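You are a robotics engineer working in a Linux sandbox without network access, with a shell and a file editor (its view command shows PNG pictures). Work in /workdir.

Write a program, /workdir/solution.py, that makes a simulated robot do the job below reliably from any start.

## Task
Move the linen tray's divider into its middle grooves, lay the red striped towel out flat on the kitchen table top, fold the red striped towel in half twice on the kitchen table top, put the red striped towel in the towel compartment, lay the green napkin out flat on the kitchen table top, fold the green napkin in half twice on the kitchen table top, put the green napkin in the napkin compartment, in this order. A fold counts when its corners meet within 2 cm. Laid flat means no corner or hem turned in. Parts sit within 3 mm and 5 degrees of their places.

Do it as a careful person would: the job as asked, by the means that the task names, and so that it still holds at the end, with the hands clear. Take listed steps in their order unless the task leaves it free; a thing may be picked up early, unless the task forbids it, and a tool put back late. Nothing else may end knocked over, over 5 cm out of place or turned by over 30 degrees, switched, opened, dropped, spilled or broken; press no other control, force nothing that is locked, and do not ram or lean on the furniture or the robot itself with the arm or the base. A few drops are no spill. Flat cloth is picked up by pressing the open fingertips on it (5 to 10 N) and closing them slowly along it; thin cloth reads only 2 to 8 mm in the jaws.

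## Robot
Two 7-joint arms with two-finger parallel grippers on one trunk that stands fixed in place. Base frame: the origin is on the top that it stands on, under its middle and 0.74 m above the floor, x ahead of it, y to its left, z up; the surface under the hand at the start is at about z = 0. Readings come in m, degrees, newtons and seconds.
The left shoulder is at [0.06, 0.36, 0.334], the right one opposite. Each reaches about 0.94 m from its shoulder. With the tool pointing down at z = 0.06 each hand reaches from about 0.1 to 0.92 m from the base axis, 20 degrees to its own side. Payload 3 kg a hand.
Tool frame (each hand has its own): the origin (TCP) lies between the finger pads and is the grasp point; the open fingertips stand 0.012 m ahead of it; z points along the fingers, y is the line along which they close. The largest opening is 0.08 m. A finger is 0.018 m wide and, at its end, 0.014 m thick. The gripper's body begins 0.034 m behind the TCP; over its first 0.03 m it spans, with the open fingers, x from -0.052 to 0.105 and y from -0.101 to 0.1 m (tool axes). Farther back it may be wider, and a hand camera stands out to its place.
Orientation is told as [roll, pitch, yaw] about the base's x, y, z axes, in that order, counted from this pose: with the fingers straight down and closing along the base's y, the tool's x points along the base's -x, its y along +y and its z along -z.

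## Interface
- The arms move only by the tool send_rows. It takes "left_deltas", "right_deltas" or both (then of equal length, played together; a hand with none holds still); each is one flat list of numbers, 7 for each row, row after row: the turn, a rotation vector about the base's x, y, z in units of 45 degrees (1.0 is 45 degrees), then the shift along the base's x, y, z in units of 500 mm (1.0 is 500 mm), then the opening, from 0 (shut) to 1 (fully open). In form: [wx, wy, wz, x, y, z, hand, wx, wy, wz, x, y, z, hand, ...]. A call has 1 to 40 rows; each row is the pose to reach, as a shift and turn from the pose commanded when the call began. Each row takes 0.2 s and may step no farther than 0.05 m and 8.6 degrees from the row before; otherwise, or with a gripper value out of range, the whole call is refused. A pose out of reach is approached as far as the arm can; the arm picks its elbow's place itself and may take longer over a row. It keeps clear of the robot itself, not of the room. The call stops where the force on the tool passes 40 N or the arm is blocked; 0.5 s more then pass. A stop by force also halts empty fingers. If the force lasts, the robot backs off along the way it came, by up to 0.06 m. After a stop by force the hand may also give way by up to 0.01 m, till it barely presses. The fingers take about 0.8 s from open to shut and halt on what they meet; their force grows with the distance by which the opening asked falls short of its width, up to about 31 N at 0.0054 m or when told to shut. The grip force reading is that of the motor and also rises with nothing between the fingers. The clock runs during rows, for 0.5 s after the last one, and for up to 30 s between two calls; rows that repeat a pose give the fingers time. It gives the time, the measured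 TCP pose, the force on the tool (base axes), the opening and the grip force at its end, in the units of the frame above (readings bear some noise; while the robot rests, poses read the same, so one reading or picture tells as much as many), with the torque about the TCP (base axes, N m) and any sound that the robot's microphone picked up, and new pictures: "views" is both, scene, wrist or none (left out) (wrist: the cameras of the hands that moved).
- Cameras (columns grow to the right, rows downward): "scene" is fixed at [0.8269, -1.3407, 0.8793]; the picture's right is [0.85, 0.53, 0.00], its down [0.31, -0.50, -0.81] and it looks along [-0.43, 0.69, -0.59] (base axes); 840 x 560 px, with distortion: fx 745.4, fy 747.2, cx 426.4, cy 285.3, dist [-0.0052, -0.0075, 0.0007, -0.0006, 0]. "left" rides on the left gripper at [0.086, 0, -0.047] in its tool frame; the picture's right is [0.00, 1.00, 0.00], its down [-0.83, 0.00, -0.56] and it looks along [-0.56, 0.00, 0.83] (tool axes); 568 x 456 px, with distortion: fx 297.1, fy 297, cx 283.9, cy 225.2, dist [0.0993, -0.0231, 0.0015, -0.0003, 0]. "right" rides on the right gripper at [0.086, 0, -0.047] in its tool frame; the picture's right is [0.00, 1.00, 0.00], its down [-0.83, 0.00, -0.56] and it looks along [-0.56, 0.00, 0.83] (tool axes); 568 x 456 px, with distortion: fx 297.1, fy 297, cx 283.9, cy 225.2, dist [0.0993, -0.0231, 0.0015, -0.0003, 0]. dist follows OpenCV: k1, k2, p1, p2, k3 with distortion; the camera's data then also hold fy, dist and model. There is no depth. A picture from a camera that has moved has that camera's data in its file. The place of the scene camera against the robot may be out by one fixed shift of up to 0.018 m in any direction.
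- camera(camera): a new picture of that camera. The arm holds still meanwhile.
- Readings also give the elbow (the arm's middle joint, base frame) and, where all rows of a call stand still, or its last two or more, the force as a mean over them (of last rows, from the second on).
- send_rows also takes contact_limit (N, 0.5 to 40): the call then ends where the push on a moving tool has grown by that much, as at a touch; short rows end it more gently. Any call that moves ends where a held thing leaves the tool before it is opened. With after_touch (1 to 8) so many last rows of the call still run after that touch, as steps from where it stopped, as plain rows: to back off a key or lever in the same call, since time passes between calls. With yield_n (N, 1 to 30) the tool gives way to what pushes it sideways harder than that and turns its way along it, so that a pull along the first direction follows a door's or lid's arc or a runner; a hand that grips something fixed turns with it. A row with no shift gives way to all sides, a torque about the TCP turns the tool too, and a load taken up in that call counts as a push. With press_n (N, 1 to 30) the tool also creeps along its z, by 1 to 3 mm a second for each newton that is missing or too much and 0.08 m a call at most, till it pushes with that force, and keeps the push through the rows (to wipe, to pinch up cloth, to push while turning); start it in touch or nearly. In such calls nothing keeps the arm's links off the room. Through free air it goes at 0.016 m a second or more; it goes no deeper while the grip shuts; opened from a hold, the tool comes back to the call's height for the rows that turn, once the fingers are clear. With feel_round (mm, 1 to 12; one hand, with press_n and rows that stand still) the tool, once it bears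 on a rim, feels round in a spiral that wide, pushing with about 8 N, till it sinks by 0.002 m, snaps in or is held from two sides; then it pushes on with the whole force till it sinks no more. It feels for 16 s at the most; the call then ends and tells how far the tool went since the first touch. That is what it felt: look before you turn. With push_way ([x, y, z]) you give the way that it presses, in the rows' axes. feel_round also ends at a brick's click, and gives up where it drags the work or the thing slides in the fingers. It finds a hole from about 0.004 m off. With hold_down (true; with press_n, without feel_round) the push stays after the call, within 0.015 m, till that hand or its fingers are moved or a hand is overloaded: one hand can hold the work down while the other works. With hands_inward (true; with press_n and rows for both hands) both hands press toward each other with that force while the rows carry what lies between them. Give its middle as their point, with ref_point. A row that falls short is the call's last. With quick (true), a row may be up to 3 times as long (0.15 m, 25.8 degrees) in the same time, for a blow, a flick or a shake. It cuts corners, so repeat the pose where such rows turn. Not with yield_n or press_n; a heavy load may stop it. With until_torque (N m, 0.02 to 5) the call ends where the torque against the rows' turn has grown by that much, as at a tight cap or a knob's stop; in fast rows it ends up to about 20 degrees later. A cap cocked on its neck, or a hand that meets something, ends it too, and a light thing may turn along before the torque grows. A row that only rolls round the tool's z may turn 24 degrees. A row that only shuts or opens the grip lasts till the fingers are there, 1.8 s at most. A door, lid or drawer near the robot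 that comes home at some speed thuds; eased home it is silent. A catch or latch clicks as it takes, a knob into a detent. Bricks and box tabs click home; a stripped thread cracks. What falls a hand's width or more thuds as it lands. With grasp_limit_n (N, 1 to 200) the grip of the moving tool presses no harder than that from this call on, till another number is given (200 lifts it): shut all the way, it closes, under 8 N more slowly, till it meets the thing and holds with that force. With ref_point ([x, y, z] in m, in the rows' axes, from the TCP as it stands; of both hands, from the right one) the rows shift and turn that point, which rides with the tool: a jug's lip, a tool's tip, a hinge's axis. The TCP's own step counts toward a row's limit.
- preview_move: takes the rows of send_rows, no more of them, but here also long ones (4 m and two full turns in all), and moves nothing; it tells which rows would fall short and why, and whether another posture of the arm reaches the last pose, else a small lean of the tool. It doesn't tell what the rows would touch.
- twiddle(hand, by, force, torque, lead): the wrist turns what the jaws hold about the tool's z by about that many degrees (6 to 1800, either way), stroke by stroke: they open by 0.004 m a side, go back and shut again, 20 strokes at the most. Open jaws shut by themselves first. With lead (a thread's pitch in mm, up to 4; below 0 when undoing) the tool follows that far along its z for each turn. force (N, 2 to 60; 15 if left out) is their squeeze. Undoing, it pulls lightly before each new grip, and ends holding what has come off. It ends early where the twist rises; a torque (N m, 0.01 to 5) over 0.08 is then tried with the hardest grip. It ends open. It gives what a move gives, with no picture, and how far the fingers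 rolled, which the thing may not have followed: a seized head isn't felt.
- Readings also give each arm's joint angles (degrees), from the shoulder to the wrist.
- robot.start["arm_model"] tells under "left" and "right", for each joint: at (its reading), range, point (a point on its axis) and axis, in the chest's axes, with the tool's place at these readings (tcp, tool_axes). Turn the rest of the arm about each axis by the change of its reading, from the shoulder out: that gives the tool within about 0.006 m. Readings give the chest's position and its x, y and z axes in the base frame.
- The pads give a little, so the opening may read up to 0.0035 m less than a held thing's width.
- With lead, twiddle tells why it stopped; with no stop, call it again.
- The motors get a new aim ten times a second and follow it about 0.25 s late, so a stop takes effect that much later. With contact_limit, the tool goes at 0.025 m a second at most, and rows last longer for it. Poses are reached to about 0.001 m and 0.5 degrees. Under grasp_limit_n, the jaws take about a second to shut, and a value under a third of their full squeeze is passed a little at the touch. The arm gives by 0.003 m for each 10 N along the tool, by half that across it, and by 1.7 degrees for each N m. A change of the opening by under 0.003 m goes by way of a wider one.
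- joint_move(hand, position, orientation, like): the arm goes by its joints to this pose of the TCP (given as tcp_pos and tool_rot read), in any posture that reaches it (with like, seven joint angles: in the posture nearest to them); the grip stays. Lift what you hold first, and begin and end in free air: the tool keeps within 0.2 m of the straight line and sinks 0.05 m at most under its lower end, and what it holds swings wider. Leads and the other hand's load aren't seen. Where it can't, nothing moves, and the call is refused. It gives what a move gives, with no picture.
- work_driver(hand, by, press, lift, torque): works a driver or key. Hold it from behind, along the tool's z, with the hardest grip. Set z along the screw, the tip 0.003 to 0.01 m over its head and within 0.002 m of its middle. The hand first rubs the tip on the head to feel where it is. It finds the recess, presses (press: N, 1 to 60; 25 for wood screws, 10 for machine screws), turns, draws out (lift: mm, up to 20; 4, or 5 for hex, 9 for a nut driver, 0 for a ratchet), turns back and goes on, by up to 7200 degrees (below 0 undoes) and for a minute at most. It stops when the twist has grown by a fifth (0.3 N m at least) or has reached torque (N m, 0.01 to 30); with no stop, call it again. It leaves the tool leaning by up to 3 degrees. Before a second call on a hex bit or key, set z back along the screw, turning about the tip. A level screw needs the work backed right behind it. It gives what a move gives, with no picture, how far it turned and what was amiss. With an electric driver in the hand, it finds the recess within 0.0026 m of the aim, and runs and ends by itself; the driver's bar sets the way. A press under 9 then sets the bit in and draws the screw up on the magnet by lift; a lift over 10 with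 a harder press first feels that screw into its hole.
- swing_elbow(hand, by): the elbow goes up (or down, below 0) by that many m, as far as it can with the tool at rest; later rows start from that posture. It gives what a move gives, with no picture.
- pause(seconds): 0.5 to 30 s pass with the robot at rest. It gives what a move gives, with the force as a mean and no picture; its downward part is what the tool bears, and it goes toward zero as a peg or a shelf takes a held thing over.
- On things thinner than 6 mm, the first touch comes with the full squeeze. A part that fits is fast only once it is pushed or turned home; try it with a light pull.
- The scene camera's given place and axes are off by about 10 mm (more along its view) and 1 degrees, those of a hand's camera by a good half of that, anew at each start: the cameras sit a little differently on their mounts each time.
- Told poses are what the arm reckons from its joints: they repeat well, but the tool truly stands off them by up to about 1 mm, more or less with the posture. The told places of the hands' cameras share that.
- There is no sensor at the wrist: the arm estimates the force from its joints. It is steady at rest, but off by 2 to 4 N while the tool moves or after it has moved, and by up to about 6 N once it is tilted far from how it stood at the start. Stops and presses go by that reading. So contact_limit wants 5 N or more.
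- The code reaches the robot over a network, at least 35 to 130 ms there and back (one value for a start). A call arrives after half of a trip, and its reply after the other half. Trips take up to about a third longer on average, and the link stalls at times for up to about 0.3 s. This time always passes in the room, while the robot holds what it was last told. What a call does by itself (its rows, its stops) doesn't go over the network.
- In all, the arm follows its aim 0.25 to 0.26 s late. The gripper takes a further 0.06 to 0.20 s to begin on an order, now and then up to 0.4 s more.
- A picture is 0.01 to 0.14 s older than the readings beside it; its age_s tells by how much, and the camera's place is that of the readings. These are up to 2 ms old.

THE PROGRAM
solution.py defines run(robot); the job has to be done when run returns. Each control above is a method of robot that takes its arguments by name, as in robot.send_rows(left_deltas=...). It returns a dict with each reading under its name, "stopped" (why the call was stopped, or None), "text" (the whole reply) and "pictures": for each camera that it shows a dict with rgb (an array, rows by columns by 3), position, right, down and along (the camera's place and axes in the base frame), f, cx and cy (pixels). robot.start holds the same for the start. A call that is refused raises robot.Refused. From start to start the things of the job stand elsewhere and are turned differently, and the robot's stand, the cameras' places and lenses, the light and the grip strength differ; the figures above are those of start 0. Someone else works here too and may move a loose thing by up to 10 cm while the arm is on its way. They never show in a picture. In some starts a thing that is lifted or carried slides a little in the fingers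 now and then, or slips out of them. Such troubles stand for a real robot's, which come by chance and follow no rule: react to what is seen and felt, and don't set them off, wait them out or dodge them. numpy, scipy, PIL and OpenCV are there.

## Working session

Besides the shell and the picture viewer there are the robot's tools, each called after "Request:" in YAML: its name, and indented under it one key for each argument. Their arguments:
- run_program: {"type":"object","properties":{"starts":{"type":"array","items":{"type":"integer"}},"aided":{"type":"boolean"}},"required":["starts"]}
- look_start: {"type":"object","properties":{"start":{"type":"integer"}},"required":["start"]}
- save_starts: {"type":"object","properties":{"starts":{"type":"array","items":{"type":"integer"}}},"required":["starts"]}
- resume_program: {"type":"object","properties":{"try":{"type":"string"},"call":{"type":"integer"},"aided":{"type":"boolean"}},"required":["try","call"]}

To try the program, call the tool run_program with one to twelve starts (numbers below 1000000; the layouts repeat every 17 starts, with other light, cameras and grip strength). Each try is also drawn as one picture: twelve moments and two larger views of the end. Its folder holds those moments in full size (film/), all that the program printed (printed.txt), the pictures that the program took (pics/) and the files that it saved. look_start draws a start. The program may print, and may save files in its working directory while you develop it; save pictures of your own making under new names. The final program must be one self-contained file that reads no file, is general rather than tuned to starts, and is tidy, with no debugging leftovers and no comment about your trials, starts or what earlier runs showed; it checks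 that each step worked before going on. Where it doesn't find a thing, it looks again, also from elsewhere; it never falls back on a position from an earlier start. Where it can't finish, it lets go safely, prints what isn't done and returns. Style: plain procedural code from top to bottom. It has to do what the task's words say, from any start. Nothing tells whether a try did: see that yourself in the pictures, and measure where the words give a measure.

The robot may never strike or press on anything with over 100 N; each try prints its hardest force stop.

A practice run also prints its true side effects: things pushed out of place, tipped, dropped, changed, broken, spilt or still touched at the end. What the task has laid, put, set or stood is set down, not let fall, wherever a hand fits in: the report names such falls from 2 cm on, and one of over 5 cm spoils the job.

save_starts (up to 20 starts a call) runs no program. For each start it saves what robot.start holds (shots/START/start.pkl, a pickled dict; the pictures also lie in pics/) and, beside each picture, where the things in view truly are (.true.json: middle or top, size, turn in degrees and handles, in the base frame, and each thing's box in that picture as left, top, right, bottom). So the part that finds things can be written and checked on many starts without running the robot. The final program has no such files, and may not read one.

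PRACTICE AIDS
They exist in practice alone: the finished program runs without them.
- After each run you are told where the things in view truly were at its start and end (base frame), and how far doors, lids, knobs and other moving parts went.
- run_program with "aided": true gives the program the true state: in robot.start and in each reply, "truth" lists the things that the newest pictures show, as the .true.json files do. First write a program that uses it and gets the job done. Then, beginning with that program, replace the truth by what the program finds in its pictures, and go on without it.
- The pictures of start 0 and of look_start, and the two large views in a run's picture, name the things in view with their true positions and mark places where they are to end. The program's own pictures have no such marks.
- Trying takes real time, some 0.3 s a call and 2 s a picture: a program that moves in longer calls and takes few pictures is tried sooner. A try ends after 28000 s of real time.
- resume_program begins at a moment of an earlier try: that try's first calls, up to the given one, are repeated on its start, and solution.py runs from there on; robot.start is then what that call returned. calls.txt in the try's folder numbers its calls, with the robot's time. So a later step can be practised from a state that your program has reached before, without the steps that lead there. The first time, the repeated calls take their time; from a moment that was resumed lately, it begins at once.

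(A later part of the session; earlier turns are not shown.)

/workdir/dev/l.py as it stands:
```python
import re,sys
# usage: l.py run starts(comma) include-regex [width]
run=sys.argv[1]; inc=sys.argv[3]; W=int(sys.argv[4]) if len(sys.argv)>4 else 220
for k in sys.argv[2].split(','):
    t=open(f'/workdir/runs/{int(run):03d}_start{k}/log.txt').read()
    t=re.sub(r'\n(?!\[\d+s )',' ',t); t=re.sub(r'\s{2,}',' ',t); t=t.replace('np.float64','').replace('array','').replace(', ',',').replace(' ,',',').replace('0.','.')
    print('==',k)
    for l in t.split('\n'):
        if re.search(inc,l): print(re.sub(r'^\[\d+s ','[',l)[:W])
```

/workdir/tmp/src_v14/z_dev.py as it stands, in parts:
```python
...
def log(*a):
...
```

```bash
cd /workdir; for f in runs/02[0-7]_start*/log.txt; do python3 - "$f" <<'E'
import re,sys
t=open(sys.argv[1]).read()
g=re.findall(r'div grip L (\[.*?\]).* (\[[^\]]*\]) (\S+)\n',t); s=re.findall(r'SEAT (.*)',t); e=re.findall(r'groove (\S+) (\S+)',t); l=re.findall(r'lowered \S+ L (\[.*?\])',t)
if g and (len(s)!=1 or abs(float(g[0][2])+90)>0.12): print(sys.argv[1][5:-8],g[0],s,e[:2],l[0])
E
done; grep -l "div grip" runs/02[0-7]_start*/log.txt | wc -l
```

```text
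023_start11 ('[0.244, -0.098, 0.06]', '[0.0, -0.2, -89.8]', '-89.7251') ['0 0 0 no'] [('0.0002', '0.6027'), ('-0.001', '0.2473')] [0.353, -0.098, 0.106]
023_start3 ('[0.244, -0.097, 0.06]', '[-0.2, -0.1, -89.9]', '-89.7992') ['0 0 0 yes'] [('0.0007', '0.7142'), ('-0.0002', '0.2383')] [0.354, -0.097, 0.1]
023_start6 ('[0.243, -0.095, 0.06]', '[0.1, -0.4, -90.4]', '-90.3212') ['0 0 0 yes'] [('-0.0007', '0.7659'), ('-0.0004', '0.2176')] [0.353, -0.096, 0.102]
023_start7 ('[0.243, -0.097, 0.059]', '[0.2, 0.0, -89.8]', '-89.8373') ['0 0 0 yes'] [('0.0006', '0.7173'), ('-0.0001', '0.2404')] [0.352, -0.096, 0.1]
023_start8 ('[0.244, -0.098, 0.06]', '[0.2, 0.0, -89.9]', '-89.828') ['0 0 0 yes'] [('-0.0002', '0.6772'), ('-0.0009', '0.251')] [0.354, -0.098, 0.101]
023_start9 ('[0.242, -0.096, 0.06]', '[0.4, -0.1, -89.7]', '-89.633') ['0 0 0 yes'] [('0.0004', '0.8026'), ('-0.0013', '0.2277')] [0.352, -0.095, 0.101]
026_start0 ('[0.244, -0.097, 0.06]', '[-0.3, 0.0, -89.8]', '-89.5724') ['0 0 0 yes'] [('0.0002', '0.8457'), ('0.0005', '0.2557')] [0.354, -0.096, 0.101]
026_start1 ('[0.243, -0.098, 0.06]', '[-0.1, 0.1, -89.9]', '-90.1965') ['0 0 0 yes'] [('0.0001', '0.7778'), ('0.0', '0.2724')] [0.354, -0.099, 0.1]
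026_start2 ('[0.243, -0.098, 0.06]', '[0.4, 0.0, -89.6]', '-89.7517') ['0 0 0 yes'] [('0.0002', '0.7363'), ('-0.0003', '0.2344')] [0.354, -0.096, 0.101]
026_start4 ('[0.242, -0.098, 0.06]', '[0.2, -0.1, -90.0]', '-89.7304') ['0 0 0 yes'] [('0.0003', '0.7207'), ('-0.0003', '0.2905')] [0.353, -0.097, 0.1]
026_start5 ('[0.243, -0.099, 0.059]', '[-0.4, -0.1, -90.0]', '-89.7776') ['0 0 0 yes'] [('0.0008', '0.685'), ('0.0007', '0.239')] [0.353, -0.099, 0.1]
026_start6 ('[0.243, -0.096, 0.061]', '[-0.1, 0.0, -90.1]', '-90.2556') ['0 0 0 yes'] [('-0.0003', '0.8725'), ('-0.0009', '0.238')] [0.354, -0.096, 0.101]
027_start1 ('[0.244, -0.098, 0.059]', '[-0.2, -0.1, -89.9]', '-89.8142') ['0 0 0 yes'] [('0.0005', '0.7706'), ('0.0001', '0.274')] [0.354, -0.097, 0.1]
027_start14 ('[0.242, -0.097, 0.059]', '[0.2, 0.1, -90.3]', '-90.2645') ['0 0 0 no', '0 0 -0.5 no'] [('-0.0014', '0.9087'), ('-0.0015', '0.2055')] [0.352, -0.097, 0.105]
027_start15 ('[0.243, -0.098, 0.06]', '[0.3, -0.1, -89.9]', '-89.8169') ['0 0 0 yes'] [('0.0', '0.7731'), ('-0.0003', '0.2369')] [0.354, -0.098, 0.101]
027_start6 ('[0.242, -0.097, 0.059]', '[0.0, 0.2, -90.0]', '-90.245') ['0 0 0 yes'] [('-0.0007', '0.8802'), ('-0.0016', '0.227')] [0.353, -0.098, 0.1]
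31
```

```bash
cd /workdir/dev; python l.py 027 7,10,11,16,3,13 "would meet|blocked|STATE 0" 420 | cut -c1-420; echo; python l.py 027 0,1,3,6,7,10,13,15,16 "TWO|ZIP" 60 | tr '\n' ' '; python l.py 026 0,2,4,5,6,10,11 "TWO" 40 | tr '\n' ' '
```

```text
== 7
[59.4 c294] STATE 0 0 2 1.0
[595.9 c295] !! stopped in row 23 (left hand): the arm was blocked (arm near the other arm); the commanded pose is now the mea [] R [.295,.28,.142] [0,-7,9] F[1,0,0] w.051 g0 q[51,37,23,97,-27,48,79] L [.572,.326,.234] [-2,-9,-163] F[0,0,0] w.0508 g0 q[-18,6,22,124,-1,59,-158]
[595.9 c295] TROUBLE stopped in row 23 (left hand): the arm was blocked (arm near the other arm); the commanded pose is now the measured one L [.572,.326,.234] [-2,-9,-163] F[0,0,0] w.0508 g0 q[-18,6,22,124,-1,59,-158] R [.295,.28,.142] [0,-7,9] F[1,0,0] w.051 g0 q[51,37,23,97,-27,48,79] [2447s 602.3 c298] RECT [[.2713,.1554],[.5908,.1674],[.5857,.4909],[.2626,.4795]] [.0035,.0027,.0033,.0057] .0038 .3239 .3215 .1046
[602.3 c298] STATE 0 1 0 1.0
== 10
[198.3 c101] STATE 0 0 0 1.0
[222.0 c112] STATE 0 0 0 1.0
[598.5 c312] STATE 0 0 1 1.0
[62.8 c324] STATE 0 0 1 1.0
[627.6 c325] !! out of reach ['left hand out of reach,approached as far as the arm can: row 23 (row 23: the arm would meet the other arm; short by .004 m and 4.0 degrees)'] R [.29,.304,.131] [0,-8,0] F[0,-1,0] w.05 g0 q[60,40,14,91,-22,48,85] L [.583,.308,.227] [-1,-8,-174] F[0,0,0] w.0496 g0 q[-68,36,80,120,-37,67,-142]
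== 11
[307.3 c151] !! out of reach ['left hand out of reach,approached as far as the arm can: row 14 (row 14: the arm would meet the other arm; short by .012 m and 3.0 degrees)'] R [.439,.249,.106] [0,0,106] F[0,1,1] w.0496 g0 q[71,46,-16,84,15,50,-57] L [.378,.429,.136] [-2,23,-74] F[0,-2,0] w.05 g0 q[48,-15,-56,161,-51,48,-37]
[31.4 c154] !! out of reach ['left hand out of reach,approached as far as the arm can: row 1 (row 1: the arm would meet the other arm; short by .013 m and 3.0 degrees)'] R [.438,.249,.103] [0,0,106] F[0,1,0] w.0496 g0 q[61,45,-3,85,3,49,-50] L [.378,.428,.131] [-2,24,-73] F[0,-2,1] w.05 g0 q[36,-10,-42,161,-47,44,-38]
[465.9 c242] STATE 0 0 1 .99
[487.4 c254] STATE 0 0 1 .99
[494.1 c255] !! out of reach ['left hand out of reach,approached as far as the arm can: row 22 (row 22: the arm would meet the other arm; short by .004 m and 4.0 degrees)'] R [.297,.29,.136] [0,-7,4] F[1,1,0] w.051 g0 q[63,37,8,95,-17,46,77] L [.579,.311,.233] [-2,-9,-167] F[0,-1,0] w.0513 g0 q[-64,23,73,122,-23,63,-145]
== 16
[409.4 c197] STATE 0 0 1 1.0
[432.6 c209] STATE 0 0 1 1.0
[44.4 c210] !! out of reach ['left hand out of reach,approached as far as the arm can: row 23 (row 23: the arm would meet the other arm; short by .004 m and 4.0 degrees)'] R [.288,.313,.129] [0,-7,0] F[0,0,0] w.0499 g0 q[54,43,21,88,-29,51,89] L [.583,.313,.226] [0,-8,-175] F[0,0,1] w.0503 g0 q[-70,57,89,118,-55,81,-132]
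== 3
[24.9 c124] STATE 0 0 1 .99
[263.2 c135] STATE 0 0 1 .99
== 13
[188.7 c97] STATE 0 0 0 .98
[21.1 c108] STATE 0 0 0 .98
[347.5 c179] !! stopped in row 3 (left hand): the arm was blocked (upper arm on something outside); the commanded pose is now [] L [.301,.055,.254] [11,-17,-91] F[0,0,-1] w.018 g0 q[9,-40,49,163,57,35,-78]
[347.5 c179] TROUBLE stopped in row 3 (left hand): the arm was blocked (upper arm on something outside); the commanded pose is now the measured one L [.301,.055,.254] [11,-17,-91] F[0,0,-1] w.018 g0 q[9,-40,49,163,57,35,-78] R [.293,-.123,.19] [6,0,89] F[0,1,2] w.0178 g0 q[46,-21,-2,163,5,41,-50] [1412s 351.9 c182] !! stopped in row 3 (left hand): the arm was blocked (upper arm on something outside); the commanded po
[351.9 c182] TROUBLE in set_down stopped in row 3 (left hand): the arm was blocked (upper arm on something outside); the commanded pose is now the measured one L [.308,.118,.382] [0,0,-89] F[0,0,-1] w.0299 g0 q[5,-46,31,146,23,76,-67] R [.294,-.123,.24] [5,5,90] F[0,-1,1] w.0299 g0 q[44,-26,0,158,0,55,-44]

== 0 [422.5 c216] ZIP .0076 [[.308,.186,.013],[.598,.182,.001],[. [426.4 c219] TWO .0053 .0037 [[.317,.176,.013],[.592,.174,.0 == 1 [425.0 c211] ZIP .0074 [[.296,.18,.001],[.293,.185,.002],[.6 [427.5 c214] TWO .0021 .0023 [[.303,.172,.001],[.293,.186,.0 == 3 [329.4 c168] ZIP .0073 [[.297,.187,.001],[.595,.18,.006],[.5 [331.8 c171] TWO .0031 .0025 [[.301,.183,.001],[.595,.181,.0 == 6 [456.0 c234] ZIP .0073 [[.304,.187,.009],[.591,.186,.009],[. [459.9 c237] TWO .0053 .0022 [[.307,.178,.009],[.586,.177,.0 == 7 [667.4 c331] ZIP .0076 [[.597,.175,.001],[.316,.199,.001],[. [669.7 c334] TWO .0034 .0023 [[.595,.172,.001],[.319,.195,.0 == 10 [285.8 c145] ZIP .0068 [[.598,.18,.001],[.303,.182,.001],[.3 [289.6 c148] TWO .0048 .0036 [[.59,.17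,.001],[.31,.173,.001] [685.9 c361] ZIP .0076 [[.601,.18,.002],[.598,.181,.005],[.2 [688.2 c364] TWO .0034 .0026 [[.597,.175,.002],[.594,.176,.0 == 13 [286.3 c143] ZIP .0068 [[.293,.179,.004],[.587,.169,.003],[. [288.7 c146] TWO .0033 .0026 [[.297,.174,.004],[.588,.169,.0 == 15 [377.2 c176] ZIP .0076 [[.6,.18,.001],[.598,.177,.001],[.306 [379.7 c179] TWO .004 .0027 [[.596,.175,.001],[.595,.173,.00 == 16 [526.5 c265] ZIP .0078 [[.599,.181,.001],[.304,.184,.004],[. [529.0 c268] TWO .0035 .0023 [[.595,.177,.001],[.304,.184,.0 == 0 [352.3 c185] TWO .0053 .004 [[.311,.177, == 2 [438.5 c229] TWO .005 .0032 [[.31,.171,. == 4 [306.2 c165] TWO .0051 .0043 [[.307,.174 == 5 [542.8 c285] TWO .0029 .0026 [[.59,.171, == 6 [342.9 c173] TWO .0053 .0036 [[.306,.175 == 10 [247.3 c134] TWO .0048 .004 [[.298,.173, == 11 [332.9 c170] TWO .0034 .0024 [[.596,.174 
```

```bash
cd /workdir/dev; python s.py 027 0,1,3,6,7,10,11,12,13,15,16; cat k3.py | head -40; cat o.py
```

```text
== 0 0
  seat:yes CLOTH towel 
  48s[N 0.27] e0.4 Rmiss 
  64s[N 0.29] e1.6 RX102 * hang.612 !the towel slipped out! 
  96s[N 0.23] e1.4 * R3 hang.434 e1.1 LX122 * e7.7 LX123 * hang.466 e1.4 R25 T.432 next1.5 R33 T.398 hung UNFLIP [-81.1,37.0,113.5,14.1,-38.1,62. 
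  272s[N 0.75] hem1.3far R25 L25 T.402 OUT 
  307s[N 0.83] SLID 
  322s[0 1.0] SMOOTH 
  345s[0 1.0] R25 L25 REGRIP L [.583,.301,.027] [0,-8,-179] REGRIP R [.298,.298,.025] [0,-8,0] F[ FOLD FOLD 
  390s[1 0.52] * L37 ZIP .0076 [[.308,.186,.013],[.598,0 TWO FOLD FOLD 
  446s[2 0.26] L39 R65 PLOW CARRY PUT STOWED CLOTH napkin 
  493s[N 0.24] e0.3 R25 hang.373 e1.7 L22 hang.368 e0.3 * R19 hang.474 e1.6 * L21 T.410 next3.0 R21 T.258 T.262 hung 
  679s[N 0.87] hem1.8far R24 L19 T.285 OUT 
  722s[N 0.85] SLID STOPPED Traceback (most recent call last
== 1 1
  seat:yes CLOTH napkin 
  44s[N 0.18] e0.3 * R25 hang.340 e5.7 L25 hang.419 e-0. R21 T.370 next2.9 R28 T.246 hung UNFLIP [-78.0,41.0,111.5,139.5,-42.3,65. 
  187s[N 0.39] hem4.7near RX106 L23 T.268 hung 
  224s[N 0.58] hem5.1far (row 8 (left hand): LEFT TOOL; the commande) R21 L3 T.195 hung 
  265s[N 0.74] hem1.9near * * R18 L23 T.276 OUT 
  317s[N 0.8] SLID 
  332s[0 0.98] SMOOTH 
  355s[0 0.98] R21 L21 REGRIP L [.579,.316,.026] [0,-8,-179] REGRIP R [.288,.312,.026] [0,-7,0] F[ FOLD FOLD 
  401s[1 0.51] (40N) (40N) L23 ZIP .0074 [[.296,.18,.001],[.293,. TWO FOLD FOLD UNFLIP [-115.4,-44.3,96.7,88.4,31.3,118. 
  449s[N 0.29] e0.4 L18 hang.352 e0.6 R21 hang.381 e0.2 L23 T.457 next2.9 R37 T.270 hung 
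  585s[N 0.32] e2.3 R44 hang.160 e1.2 * * L23 hang.262 e0.9 R35 hang.288 e2.9 L23 hang.371 e1.7 R32 T.367
== 3 3
  seat:yes CLOTH napkin 
  45s[N 0.21] e0.5 R25 hang.316 e1.0 L28 hang.411 e0.3 R22 T.329 next2.4 R2 T.247 hung UNFLIP [-78.2,4.2,111.8,139.6,-41.5,65. 
  187s[N 0.75] hem3.1near R2 L17 T.270 OUT 
  226s[N 0.82] SLID 
  240s[0 0.99] SMOOTH 
  263s[0 0.99] R2 L2 REGRIP L [.586,.323,.026] [0,-8,-177] REGRIP R [.294,.313,.026] [0,-7,2] F[ FOLD FOLD 
  305s[1 0.51] (40N) L25 ZIP .0073 [[.297,.187,.001],[.595,0 TWO FOLD FOLD 
  351s[2 0.26] L25 * R34 PLOW CARRY PUT STOWED CLOTH towel 
  403s[N 0.3] e0.7 * R45 hang.324 e3.1 L28 hang.315 e0.5 R2 hang.428 e1.2 * L25 T.411 nextinf 
  565s[N 0.54] heminf e2.3 R42 hang.392 e2.5 L17 hang.477 e3.2 R39 T.414 nextinf 
  671s[N 0.66] hem3.0far R2 L2 T.395 OUT 
  713s[N 0.92] SLID STOPPED Traceback (most recent call last
== 6 6
  seat:yes CLOTH towel 
  48s[N 0.3] e0.9 (40N) (40N) (40N) Rmiss 
  69s[N 0.3] e1.4 RX126 * hang.339 e3.4 L39 hang.472 e5.5 R25 T.447 nextinf 
  182s[N 0.46] hem5.5near Rmiss L25 !a pinch missed! 
  205s[N 0.47] e0.5 L28 hang.52 e2.3 R28 T.464 next0.5 * R25 T.409 hung 
  321s[N 0.88] hem1.3far R25 L25 T.408 OUT 
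  355s[N 0.87] SLID 
  369s[0 1.0] SMOOTH 
  392s[0 1.0] R25 L25 REGRIP L [.586,.299,.027] [0,-8,-179] REGRIP R [.3,.294,.024] [0,-7,0] F[0, FOLD FOLD 
  432s[1 0.52] L22 ZIP .0073 [[.304,.187,.009],[.591,0 TWO FOLD FOLD 
  480s[N 0.26] e0.4 * L28 hang.327 e0.5 * R28 hang.456 e0.8 * * L2 T.517 nextinf 
  610s[N 0.43] heminf e0.6 L28 hang.564 e2.1 * R64 T.485 next0.7 * R28 T.407 hung STOPPED Traceback (most recent call last
== 7 7
  seat:yes CLOTH napkin 
  42s[N 0.17] e0.6 R27 hang.336 e0.4 L21 hang.455 e-0. * R25 T.376 next2.3 R25 T.264 hung UNFLIP [-78.9,39.1,112.0,139.7,-4.3,64. 
  180s[N 0.46] hem4.4near RX107 * L17 T.251 hung 
  224s[N 0.32] e0.7 * R46 hang.221 e6.7 L27 hang.309 e1.1 * * R17 hang.330 e1.4 L21 hang.362 e0.6 R23 T.330 next2.3 * R25 T.270 hung UNFLIP [-117.4,-36.1,104.4,89.5,25.6,114 
  449s[N 0.68] hem2.0far R23 L82 * T.290 OUT 
  490s[N 0.81] SLID 
  504s[N 0.91] hem2.0near R23 * L21 T.278 OUT 
  551s[N 0.86] SLID 
  567s[N 0.99] SMOOTH 
  590s[0 1.0] (row 23 (left hand): BLOCKED a) !row 23 (left hand): BLOCKED! 
  602s[0 1.0] R21 L19 REGRIP L [.572,.326,.025] [0,-8,-177] REGRIP R [.283,.316,.024] [0,-7,2] F[ FOLD FOLD 
  643s[1 0.5] L23 ZIP .0076 [[.597,.175,.001],[.316,0 TWO FOLD FOLD 
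  686s[2 0.26] * L23 R34 PLOW CARRY PUT STOWED CLOTH towel STOPPED Traceback (most recent call last END ['the towel'] 
== 10 10
  seat:yes CLOTH towel 
  46s[N 0.3] e0.6 (40N) (40N) (40N) * R24 hang.457 e0.5 L18 hang.513 e1.7 R24 T.467 next2.2 * R24 T.359 hung 
  198s[0 1.0] SMOOTH 
  222s[0 1.0] R26 L26 REGRIP L [.581,.293,.027] [0,-8,176]  REGRIP R [.297,.31,.026] [0,-8,-3] F[ FOLD FOLD 
  266s[1 0.52] L36 ZIP .0068 [[.598,.18,.001],[.303,. TWO FOLD FOLD 
  307s[2 0.25] * L5 (40N) * Rmiss PLOW * R66 PLOW CARRY PUT STOWED CLOTH napkin 
  365s[N 0.17] e0.3 * R3 hang.290 e0.9 L28 hang.352 e0.6 R72 * hang.420 e0.4 L2 T.426 next1.2 R2 T.294 hung UNFLIP [-74.7,47.3,109.8,139.2,-47.7,69. 
  541s[N 0.9] hem1.8far R2 * L2 T.292 OUT 
  584s[N 0.85] SLID 
  598s[0 1.0] SMOOTH 
  620s[0 1.0] (reach:row 23 (row 23: meet the other arm; short by 0) R2 L2 REGRIP L [.583,.308,.027] [0,-8,-179] REGRIP R [.29,.304,.026] [0,-8,0] F[0 FOLD FOLD 
  661s[1 0.5] (40N) L26 (40N) ZIP .0076 [[.601,.18,.002],[.598,. TWO FOLD FOLD UNFLIP [-116.2,-39.2,101.0,89.1,27.9,115 
  710s[2 0.25] * L28 * R46 PLOW CARRY PUT
== 11 11
  seat:yes CLOTH napkin 
  42s[N 0.18] e0.2 R31 hang.287 e0.4 L27 hang.334 e1.4 R24 hang.361 e3.8 L24 T.296 next3.7 R2 T.218 hung UNFLIP [-8.0,38.5,112.9,14.1,-4.1,63. 
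  221s[N 0.45] heminf e0.7 R2 hang.390 e3.1 L2 T.340 nextinf UNFLIP [-116.7,-37.7,102.5,89.3,27.5,115 
  302s[N 0.41] hem6.8far (reach:row 14 (row 14: meet the other arm; short by 0) (reach:row 1 (row 1: meet the other arm; short by 0.0) !out of reach! 
  317s[N 0.41] e1.9 RX112 hang.402 e4.2 L2 T.347 next3.4 R17 T.236 hung 
  414s[N 0.75] hem2.1far R2 L2 T.290 T.292 OUT 
  451s[N 0.81] SLID 
  465s[0 0.99] SMOOTH 
  487s[0 0.99] (reach:row 22 (row 22: meet the other arm; short by 0) R2 L2 REGRIP L [.58,.312,.027] [0,-8,-180]  REGRIP R [.29,.309,.025] [0,-8,0] F[0 FOLD FOLD 
  528s[N 0.5] hem2.7near R27 L2 T.282 OUT 
  572s[N 0.43] e0.3 R27 hang.297 e1.2 L27 hang.325 e2.4 R2 hang.319 e3.9 L2 hang.357 e-0. R17 T.328 nextinf STOPPED Traceback (most recent call last
== 12 12
  seat:yes CLOTH napkin 
  44s[N 0.16] e0.3 * R7 * hang.225 e1.0 * L2 hang.307 e0.3 R2 hang.440 e0.5 L22 T.404 next2.1 R22 T.28 T.283 hung 
  219s[N 0.88] hem1.1far R25 L2 T.289 OUT 
  254s[N 0.86] SLID 
  268s[N 0.99] SMOOTH 
  293s[0 0.99] * R2 L22 * REGRIP L [.577,.304,.027] [0,-8,178]  REGRIP R [.287,.315,.028] [0,-7,-2] F FOLD FOLD 
  344s[N 0.5] hem3.4near R3 * L3 T.296 OUT UNFLIP [-86.8,3.4,118.0,14.8,-31.6,58. 
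  396s[N 0.3] SLID 
  420s[N 0.5] e0.6 * R22 hang.272 e1.1 LX127 hang.371 e-0. R3 T.293 next1.9 RX105 T.33 hung UNFLIP [-115.4,-46.3,95.0,88.2,32.8,119. 
  574s[N 0.71] hem2.7far R25 * L2 T.273 OUT 
  616s[N 0.83] SLID 
  631s[0 0.97] SMOOTH 
  654s[0 0.97] R22 L2 REGRIP L [.578,.313,.026] [0,-8,-179] * REGRIP R [.292,.312,.027] [0,-8,0] F[ FOLD FOLD 
  702s[N 0.53] hem1.9near * R2 * L2 T.271 OUT
== 13 13
  seat:yes CLOTH napkin 
  43s[N 0.26] e0.6 * R22 hang.285 e0.3 L22 hang.438 e-0. R99 * T.383 next0.5 * R22 T.288 hung UNFLIP [-78.5,4.7,111.6,139.8,-41.9,64. 
  188s[0 0.98] SMOOTH 
  210s[0 0.98] R22 * L22 REGRIP L [.567,.308,.027] [0,-8,179]  REGRIP R [.278,.312,.026] [0,-8,0] F[ FOLD FOLD 
  261s[1 0.5] * L26 ZIP .0068 [[.293,.179,.004],[.587,0 TWO FOLD FOLD 
  306s[2 0.27] L33 * R4 PLOW CARRY PUT (row 3 (left hand): the arm was blocked (upper arm on somethin) !row 3 (left hand): the arm was blocked (upper arm on someth! !in set_down row 3 (left hand): the arm was blocked (upper a! 
  356s[2 0.27] FETCH L2 
  386s[N 0.23] e1.7 * R22 hang.323 e0.4 (40N) (40N) (40N) * L31 hang.293 e1.7 R24 hang.369 e1.0 L26 T.302 next1.4 * R22 T.294 hung UNFLIP [-118.9,-33.6,107.6,89.3,23.9,114 
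  571s[N 0.79] hem4.1far R24 L22 T.238 hung 
  607s[N 0.88] hem2.8near R31 * L22 T.262 T.263 OUT 
  652s[N 0.8] (40N) (40N) (40N) (40N) SLID (40N) 
  675s[N 0.88] hem1.4near R33 LX141 (row 11 (left hand): LEFT TOOL; the command) !row 11 (left hand): LEFT TOOL; the comma! 
  718s[N 0.24] e1.0 R22 hang.312
== 15 15
  seat:yes CLOTH napkin 
  47s[N 0.18] e0.2 * R25 hang.341 e5.8 * L25 hang.424 e-0. * R27 T.349 next1.7 * R19 T.281 hung UNFLIP [-76.1,43.4,11.4,139.2,-44.3,67. 
  210s[N 0.87] hem1.5far R27 * L21 T.285 OUT 
  253s[N 0.78] SLID 
  269s[0 0.98] SMOOTH 
  294s[0 0.98] * R21 L21 REGRIP L [.583,.307,.025] [0,-8,179]  REGRIP R [.296,.31,.025] [0,-8,0] F[0 FOLD FOLD 
  342s[1 0.5] (40N) (40N) (40N) L27 ZIP .0076 [[.6,.18,.001],[.598,.17 TWO FOLD FOLD UNFLIP [-118.3,-34.1,106.7,89.5,24.3,113 
  402s[2 0.26] L34 R42 PLOW CARRY PUT (row 3 (left hand): the arm was blocked (upper arm on somethin) !row 3 (left hand): the arm was blocked (upper arm on someth! 
  450s[2 0.26] FETCH * * L17 
  494s[N 0.24] e0.8 R36 hang.316 e1.6 * L4 hang.311 e1.7 R25 hang.278 e0.4 L73 hang.345 e1.2 * R36 hang.344 e1.4 * L21 T.395 next2.8 R19 T.275 hung
== 16 16
  seat:yes CLOTH napkin 
  44s[N 0.18] e0.2 R31 hang.303 e0.4 * L2 hang.415 e-0. R2 T.412 next3.1 R23 T.265 hung UNFLIP [-77.8,41.5,111.5,139.6,-42.6,65. 
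  196s[N 0.46] hem3.4near R35 * * L16 T.254 OUT 
  252s[N 0.38] e1.4 R31 hang.385 e0.5 L27 T.402 next1.2 R23 T.293 hung 
  359s[N 0.89] hem1.1far R2 L2 T.288 OUT 
  393s[N 0.82] SLID 
  409s[0 1.0] SMOOTH 
  432s[0 1.0] (reach:row 23 (row 23: meet the other arm; short by 0) * R2 L2 REGRIP L [.584,.314,.026] [0,-8,180]  REGRIP R [.289,.313,.024] [0,-8,0] F[ FOLD FOLD 
  482s[1 0.5] (40N) (40N) (40N) Lmiss !the fingers did not get both layers! 
  504s[1 0.51] (40N) (40N) (40N) L23 ZIP .0078 [[.599,.181,.001],[.304,0 TWO FOLD FOLD UNFLIP [-116.3,-38.9,101.4,89.2,27.7,116 
  551s[2 0.27] L27 * R35 PLOW CARRY PUT STOWED CLOTH towel 
  599s[N 0.24] e1.1 (40N) (40N) (40N) Rmiss 
  616s[N 0.25] e2.1 * R23 hang.323 e0.5 L27 hang.578 e3.0 * R27 T.496 next0.6
# offline check of fold / put_away waypoints: reach, headroom, arm gap
import o,kin,numpy as np,sys
from o import *
G=o.__dict__
def show(ws):
    out=[];qs={}
    for h,w in ws.items():
        yaw=w[1] if w[1] is not None else S['aim'][h][0]
        q,e=kin.ik(h,w[0],tool_axes(yaw,w[2])); qs[h]=q
        out.append(f"{h[0]}{np.round(w[0]*1000).astype(int).tolist()} {'' if reaches(h,w[0],w[2]) else 'REACH '}{'' if e<2 else 'ERR '}ln{np.round(np.degrees(w[2])).astype(int).tolist()} hr{headroom(w[0],yaw,w[2])*1000:.0f} q4 {q[3]:.0f} q7 {q[6]:.0f}")
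        S['now'][h+'_tcp_pos']=w[0]; S['aim'][h]=(yaw,w[2],0)
    a=kin.gap(qs['left'],qs['right']); print('  ',*out,f"gap {a[0]*1000:.0f}{a[1][0]}{a[2][0]}")
nop=lambda *a,**k:None
G.update(approach=lambda c,s,sp:show(sp),press_shut=nop,take_both_layers=nop,check_hold=nop,rest=nop,picture=nop,leave_crease=nop,st=nop,find_tray=nop,station=nop,play=nop,part_hands=nop,jaws=lambda h:0.004,
  together=lambda *ps,**k:[show(p) for p in ps])
S.update({'now':{},'aim':{},'last seen':{},'half':{'towel':1,'napkin':-1}})
for cloth in SIZE:
    L,W=SIZE[cloth]; y=middle_line(cloth); print(cloth,'f1')
    fold(cloth,dev_rect(0.603-W,0.603,y-L/2,y+L/2),0); print('f2')
    fold(cloth,dev_rect(0.593-W,0.593,0.155,0.155+L/2),1); print('put')
    put_away(cloth,dev_rect(0.585-W/2,0.585,0.153,0.153+L/2))
import kin, sys, pickle, glob, os, numpy as np, cv2
for _f in sorted(glob.glob('/workdir/src/[a-z]_*.py')): exec(compile(open(_f).read(), _f, 'exec'))
D['quiet'] = True
S.update(table=dict(front=0.608, left=0.536, right=-0.90), tray=dict(middle=np.array([0.353, -0.097]), along=np.array([1.0, 0]), length=0.424, width=0.276), wood={}, mount={})
def load(f):
    d = pickle.load(open(f, 'rb')); d['hand'] = h = f.split('/')[-1].split('_')[1]; s = f.split('/')[-2].split('start')[-1]
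    d['pic']['rgb'] = np.ascontiguousarray(cv2.imdecode(d['png'], 1)[:, :, ::-1])
    if 'S' in d: S.update(d['S']); S['now'] = d['now']
    elif h != 'scene':
        raw = d['pic']; S['now'] = d['now'] = d['last']
        def conv(raw, L): return {'rgb': raw['rgb'], 'hand': h, 'opening': L[h + '_gripper_width'], 'tool': (np.array(L[h + '_tcp_pos']), kin.rot(*L[h + '_tool_rot'])), 'position': raw['position'], 'axes': np.array([raw['right'], raw['down'], raw['along']]), 'lens': np.array([[raw['f'], 0, raw['cx']], [0, raw['fy'], raw['cy']], [0, 0, 1]]), 'dist': raw['dist']}
        d['pic'] = remount(conv(raw, d['now']), np.load(f'/workdir/tmp/fix_{s}_{h}.npy'))
        c = pickle.load(open(sorted(glob.glob(os.path.dirname(f) + f'/s*_{h}_cal.pkl'))[0], 'rb')); c['pic']['rgb'] = np.ascontiguousarray(cv2.imdecode(c['png'], 1)[:, :, ::-1])
        learn_wood(conv(c['pic'], c['last']), (0.25, 0.55, 0.1, 0.45) if h == 'left' else (0.3, 0.55, -0.55, -0.3))
    D['truth'] = d['truth']
    return d
def sheet(ims, cols, labels=None, W=None, out='/workdir/tmp/m.jpg'):
    ims = [np.ascontiguousarray(np.clip(i, 0, 255).astype(np.uint8)) for i in ims]
    if W: ims = [cv2.resize(i, (W, int(i.shape[0] * W / i.shape[1])), interpolation=cv2.INTER_AREA if W < i.shape[1] else cv2.INTER_CUBIC) for i in ims]
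    for i, l in zip(ims, labels or []): cv2.putText(i, l, (4, 14), 0, 0.45, (0, 255, 255), 1)
    H = max(i.shape[0] for i in ims); Wd = max(i.shape[1] for i in ims)
    ims = [np.pad(i, ((0, H - i.shape[0] + 2), (0, Wd - i.shape[1] + 2), (0, 0))) for i in ims]
    while len(ims) % cols: ims.append(ims[0] * 0)
    cv2.imwrite(out, np.vstack([np.hstack(ims[r:r + cols]) for r in range(0, len(ims), cols)])[:, :, ::-1], [cv2.IMWRITE_JPEG_QUALITY, 90])
def lab(f): return f.split('/')[-2].split('start')[-1] + ' ' + f.split('/')[-1][1:-4]
def px(p, box): return (int(round((p[1] - box[2]) / MM)), int(round((p[0] - box[0]) / MM)))
def drawn(d, box, seg=True):
    rgb = np.ascontiguousarray(redraw(d['pic'], grid(box, 0.002))[0].astype(np.uint8))
    for cloth in ('towel', 'napkin'):
        sh = see_cloth(d['pic'], cloth, box) if seg else None
        if sh:
            cv2.polylines(rgb, [np.array([px(p, box) for p in sh['outline']])], True, (0, 255, 255), 1)
            for c in sh['corners']:
                cv2.circle(rgb, px(c['at'], box), 7, (255, 255, 0), 1); cv2.putText(rgb, f"{c['flaw']:.1f}", tuple(np.add(px(c['at'], box), (7, -5)).tolist()), 0, 0.55, (255, 255, 0), 1)
        for p in truth(cloth)[0]: cv2.circle(rgb, px(p, box), 3, (0, 80, 255) if p[2] < 0.02 else (255, 0, 255), -1)
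    return rgb
BOXES = {'B': (0.17, 0.65, 0.0, 0.6), 'A': (0.0, 0.65, -0.93, -0.4), 'T': (0.1, 0.6, -0.28, 0.1)}
if __name__ == '__main__':
    mode, cols, Wd = sys.argv[1], int(sys.argv[2]), int(sys.argv[3]); fs = sys.argv[4:]
    sheet([load(f)['pic']['rgb'] if mode == 'raw' else drawn(load(f), BOXES[mode.upper()], mode.isupper()) for f in fs], cols, [lab(f) for f in fs], Wd)
```

```bash
cd /workdir/dev; cat > c1.py <<'E'
import re,sys,glob,ast,numpy as np
# flat states before fold 1: true corners against the ideal rectangle
for f in sorted(glob.glob('/workdir/runs/02[6-9]_start*/log.txt')):
    t=open(f).read(); t=re.sub(r'\n(?!\[\d+s )',' ',t); L=t.split('\n'); last=None; pend=None
    for l in L:
        m=re.match(r'\[\d+s (\d+)\.\d c\d+\] RECT (\[\[.*?\]\]) (\[.*?\]) (\S+) (\S+) (\S+) (\S+) (.*)',l)
        if m:
            q=np.array(ast.literal_eval(m[2]))*1000; miss=np.array(ast.literal_eval(m[3]))*1000; c=np.array(ast.literal_eval(m[8])[0])*1000
            if pend:
                d=np.linalg.norm(c[:,None]-c,axis=2); print(pend,'gap',int(np.sort(d,1)[:,1].max())); pend=None
            last=(m[1],q,miss,c)
        elif 'FOLD hung' in l and last[1][:,1].max()-last[1][:,1].min()>280:
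            tt,q,miss,c=last; c=c[[np.argmin(np.linalg.norm(c[:,:2]-p,axis=1)) for p in q]]
            pend=f"{f.split('/')[-2][1:]:11} {tt:>4} z {c[:,2].round().astype(int)} back {np.linalg.norm(c[:,:2]-q,axis=1).round().astype(int)} miss {miss.round().astype(int)}"
E
python c1.py
```

```text
26_start0    264 z [8 1 1 2] back [1 5 5 3] miss [0 5 4 4] gap 8
26_start10   167 z [19  2  1  7] back [10  8  6  5] miss [4 8 8 6] gap 30
26_start11   244 z [1 1 1 1] back [7 1 7 9] miss [7 5 5 7] gap 7
26_start2    352 z [ 5  1  1 12] back [ 3  3  3 12] miss [ 0  5  4 10] gap 11
26_start4    212 z [16  1  1  6] back [16  1  2  3] miss [6 4 4 2] gap 15
26_start5    466 z [7 9 1 1] back [5 9 3 1] miss [3 8 6 6] gap 7
26_start6    253 z [9 4 1 4] back [4 4 5 4] miss [1 6 4 3] gap 6
26_start7    411 z [1 2 1 1] back [8 2 6 6] miss [8 4 7 9] gap 12
26_start8    201 z [ 6  1  1 10] back [ 7 10  2 20] miss [ 0  9  5 10] gap 21
26_start8    510 z [12 12 12 14] back [ 3  6  6 14] miss [1 4 4 9] gap 13
26_start9    209 z [1 1 1 1] back [1 4 4 2] miss [3 2 4 3] gap 23
26_start9    494 z [19  5  5 13] back [7 3 4 3] miss [1 4 3 2] gap 15
27_start0    345 z [14  8  1  1] back [10  1  3  4] miss [4 1 3 4] gap 6
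27_start1    355 z [1 1 2 1] back [4 4 1 4] miss [3 4 3 6] gap 5
27_start10   222 z [3 1 8 4] back [1 3 3 2] miss [ 0  3 10  1] gap 6
27_start10   620 z [ 1  3  1 13] back [1 2 4 4] miss [3 4 3 0] gap 4
27_start11   487 z [2 6 1 1] back [4 2 5 4] miss [2 4 0 4] gap 22
27_start12   293 z [ 1  2  1 17] back [3 0 3 8] miss [2 3 2 1] gap 18
27_start12   654 z [16  6  1  1] back [ 6  6  3 12] miss [1 6 3 8] gap 57
27_start13   210 z [8 1 1 1] back [3 3 5 9] miss [0 3 3 3] gap 3
27_start15   294 z [1 1 1 7] back [3 5 5 2] miss [1 7 4 2] gap 10
27_start16   432 z [ 2  1  6 12] back [2 0 3 8] miss [3 4 2 2] gap 4
27_start3    263 z [1 1 1 1] back [2 5 9 5] miss [ 6  4 10  1] gap 7
27_start6    392 z [8 5 1 1] back [2 3 4 5] miss [2 2 4 2] gap 8
27_start7    602 z [ 1  7  1 19] back [ 2  3  1 16] miss [4 3 3 6] gap 27
```

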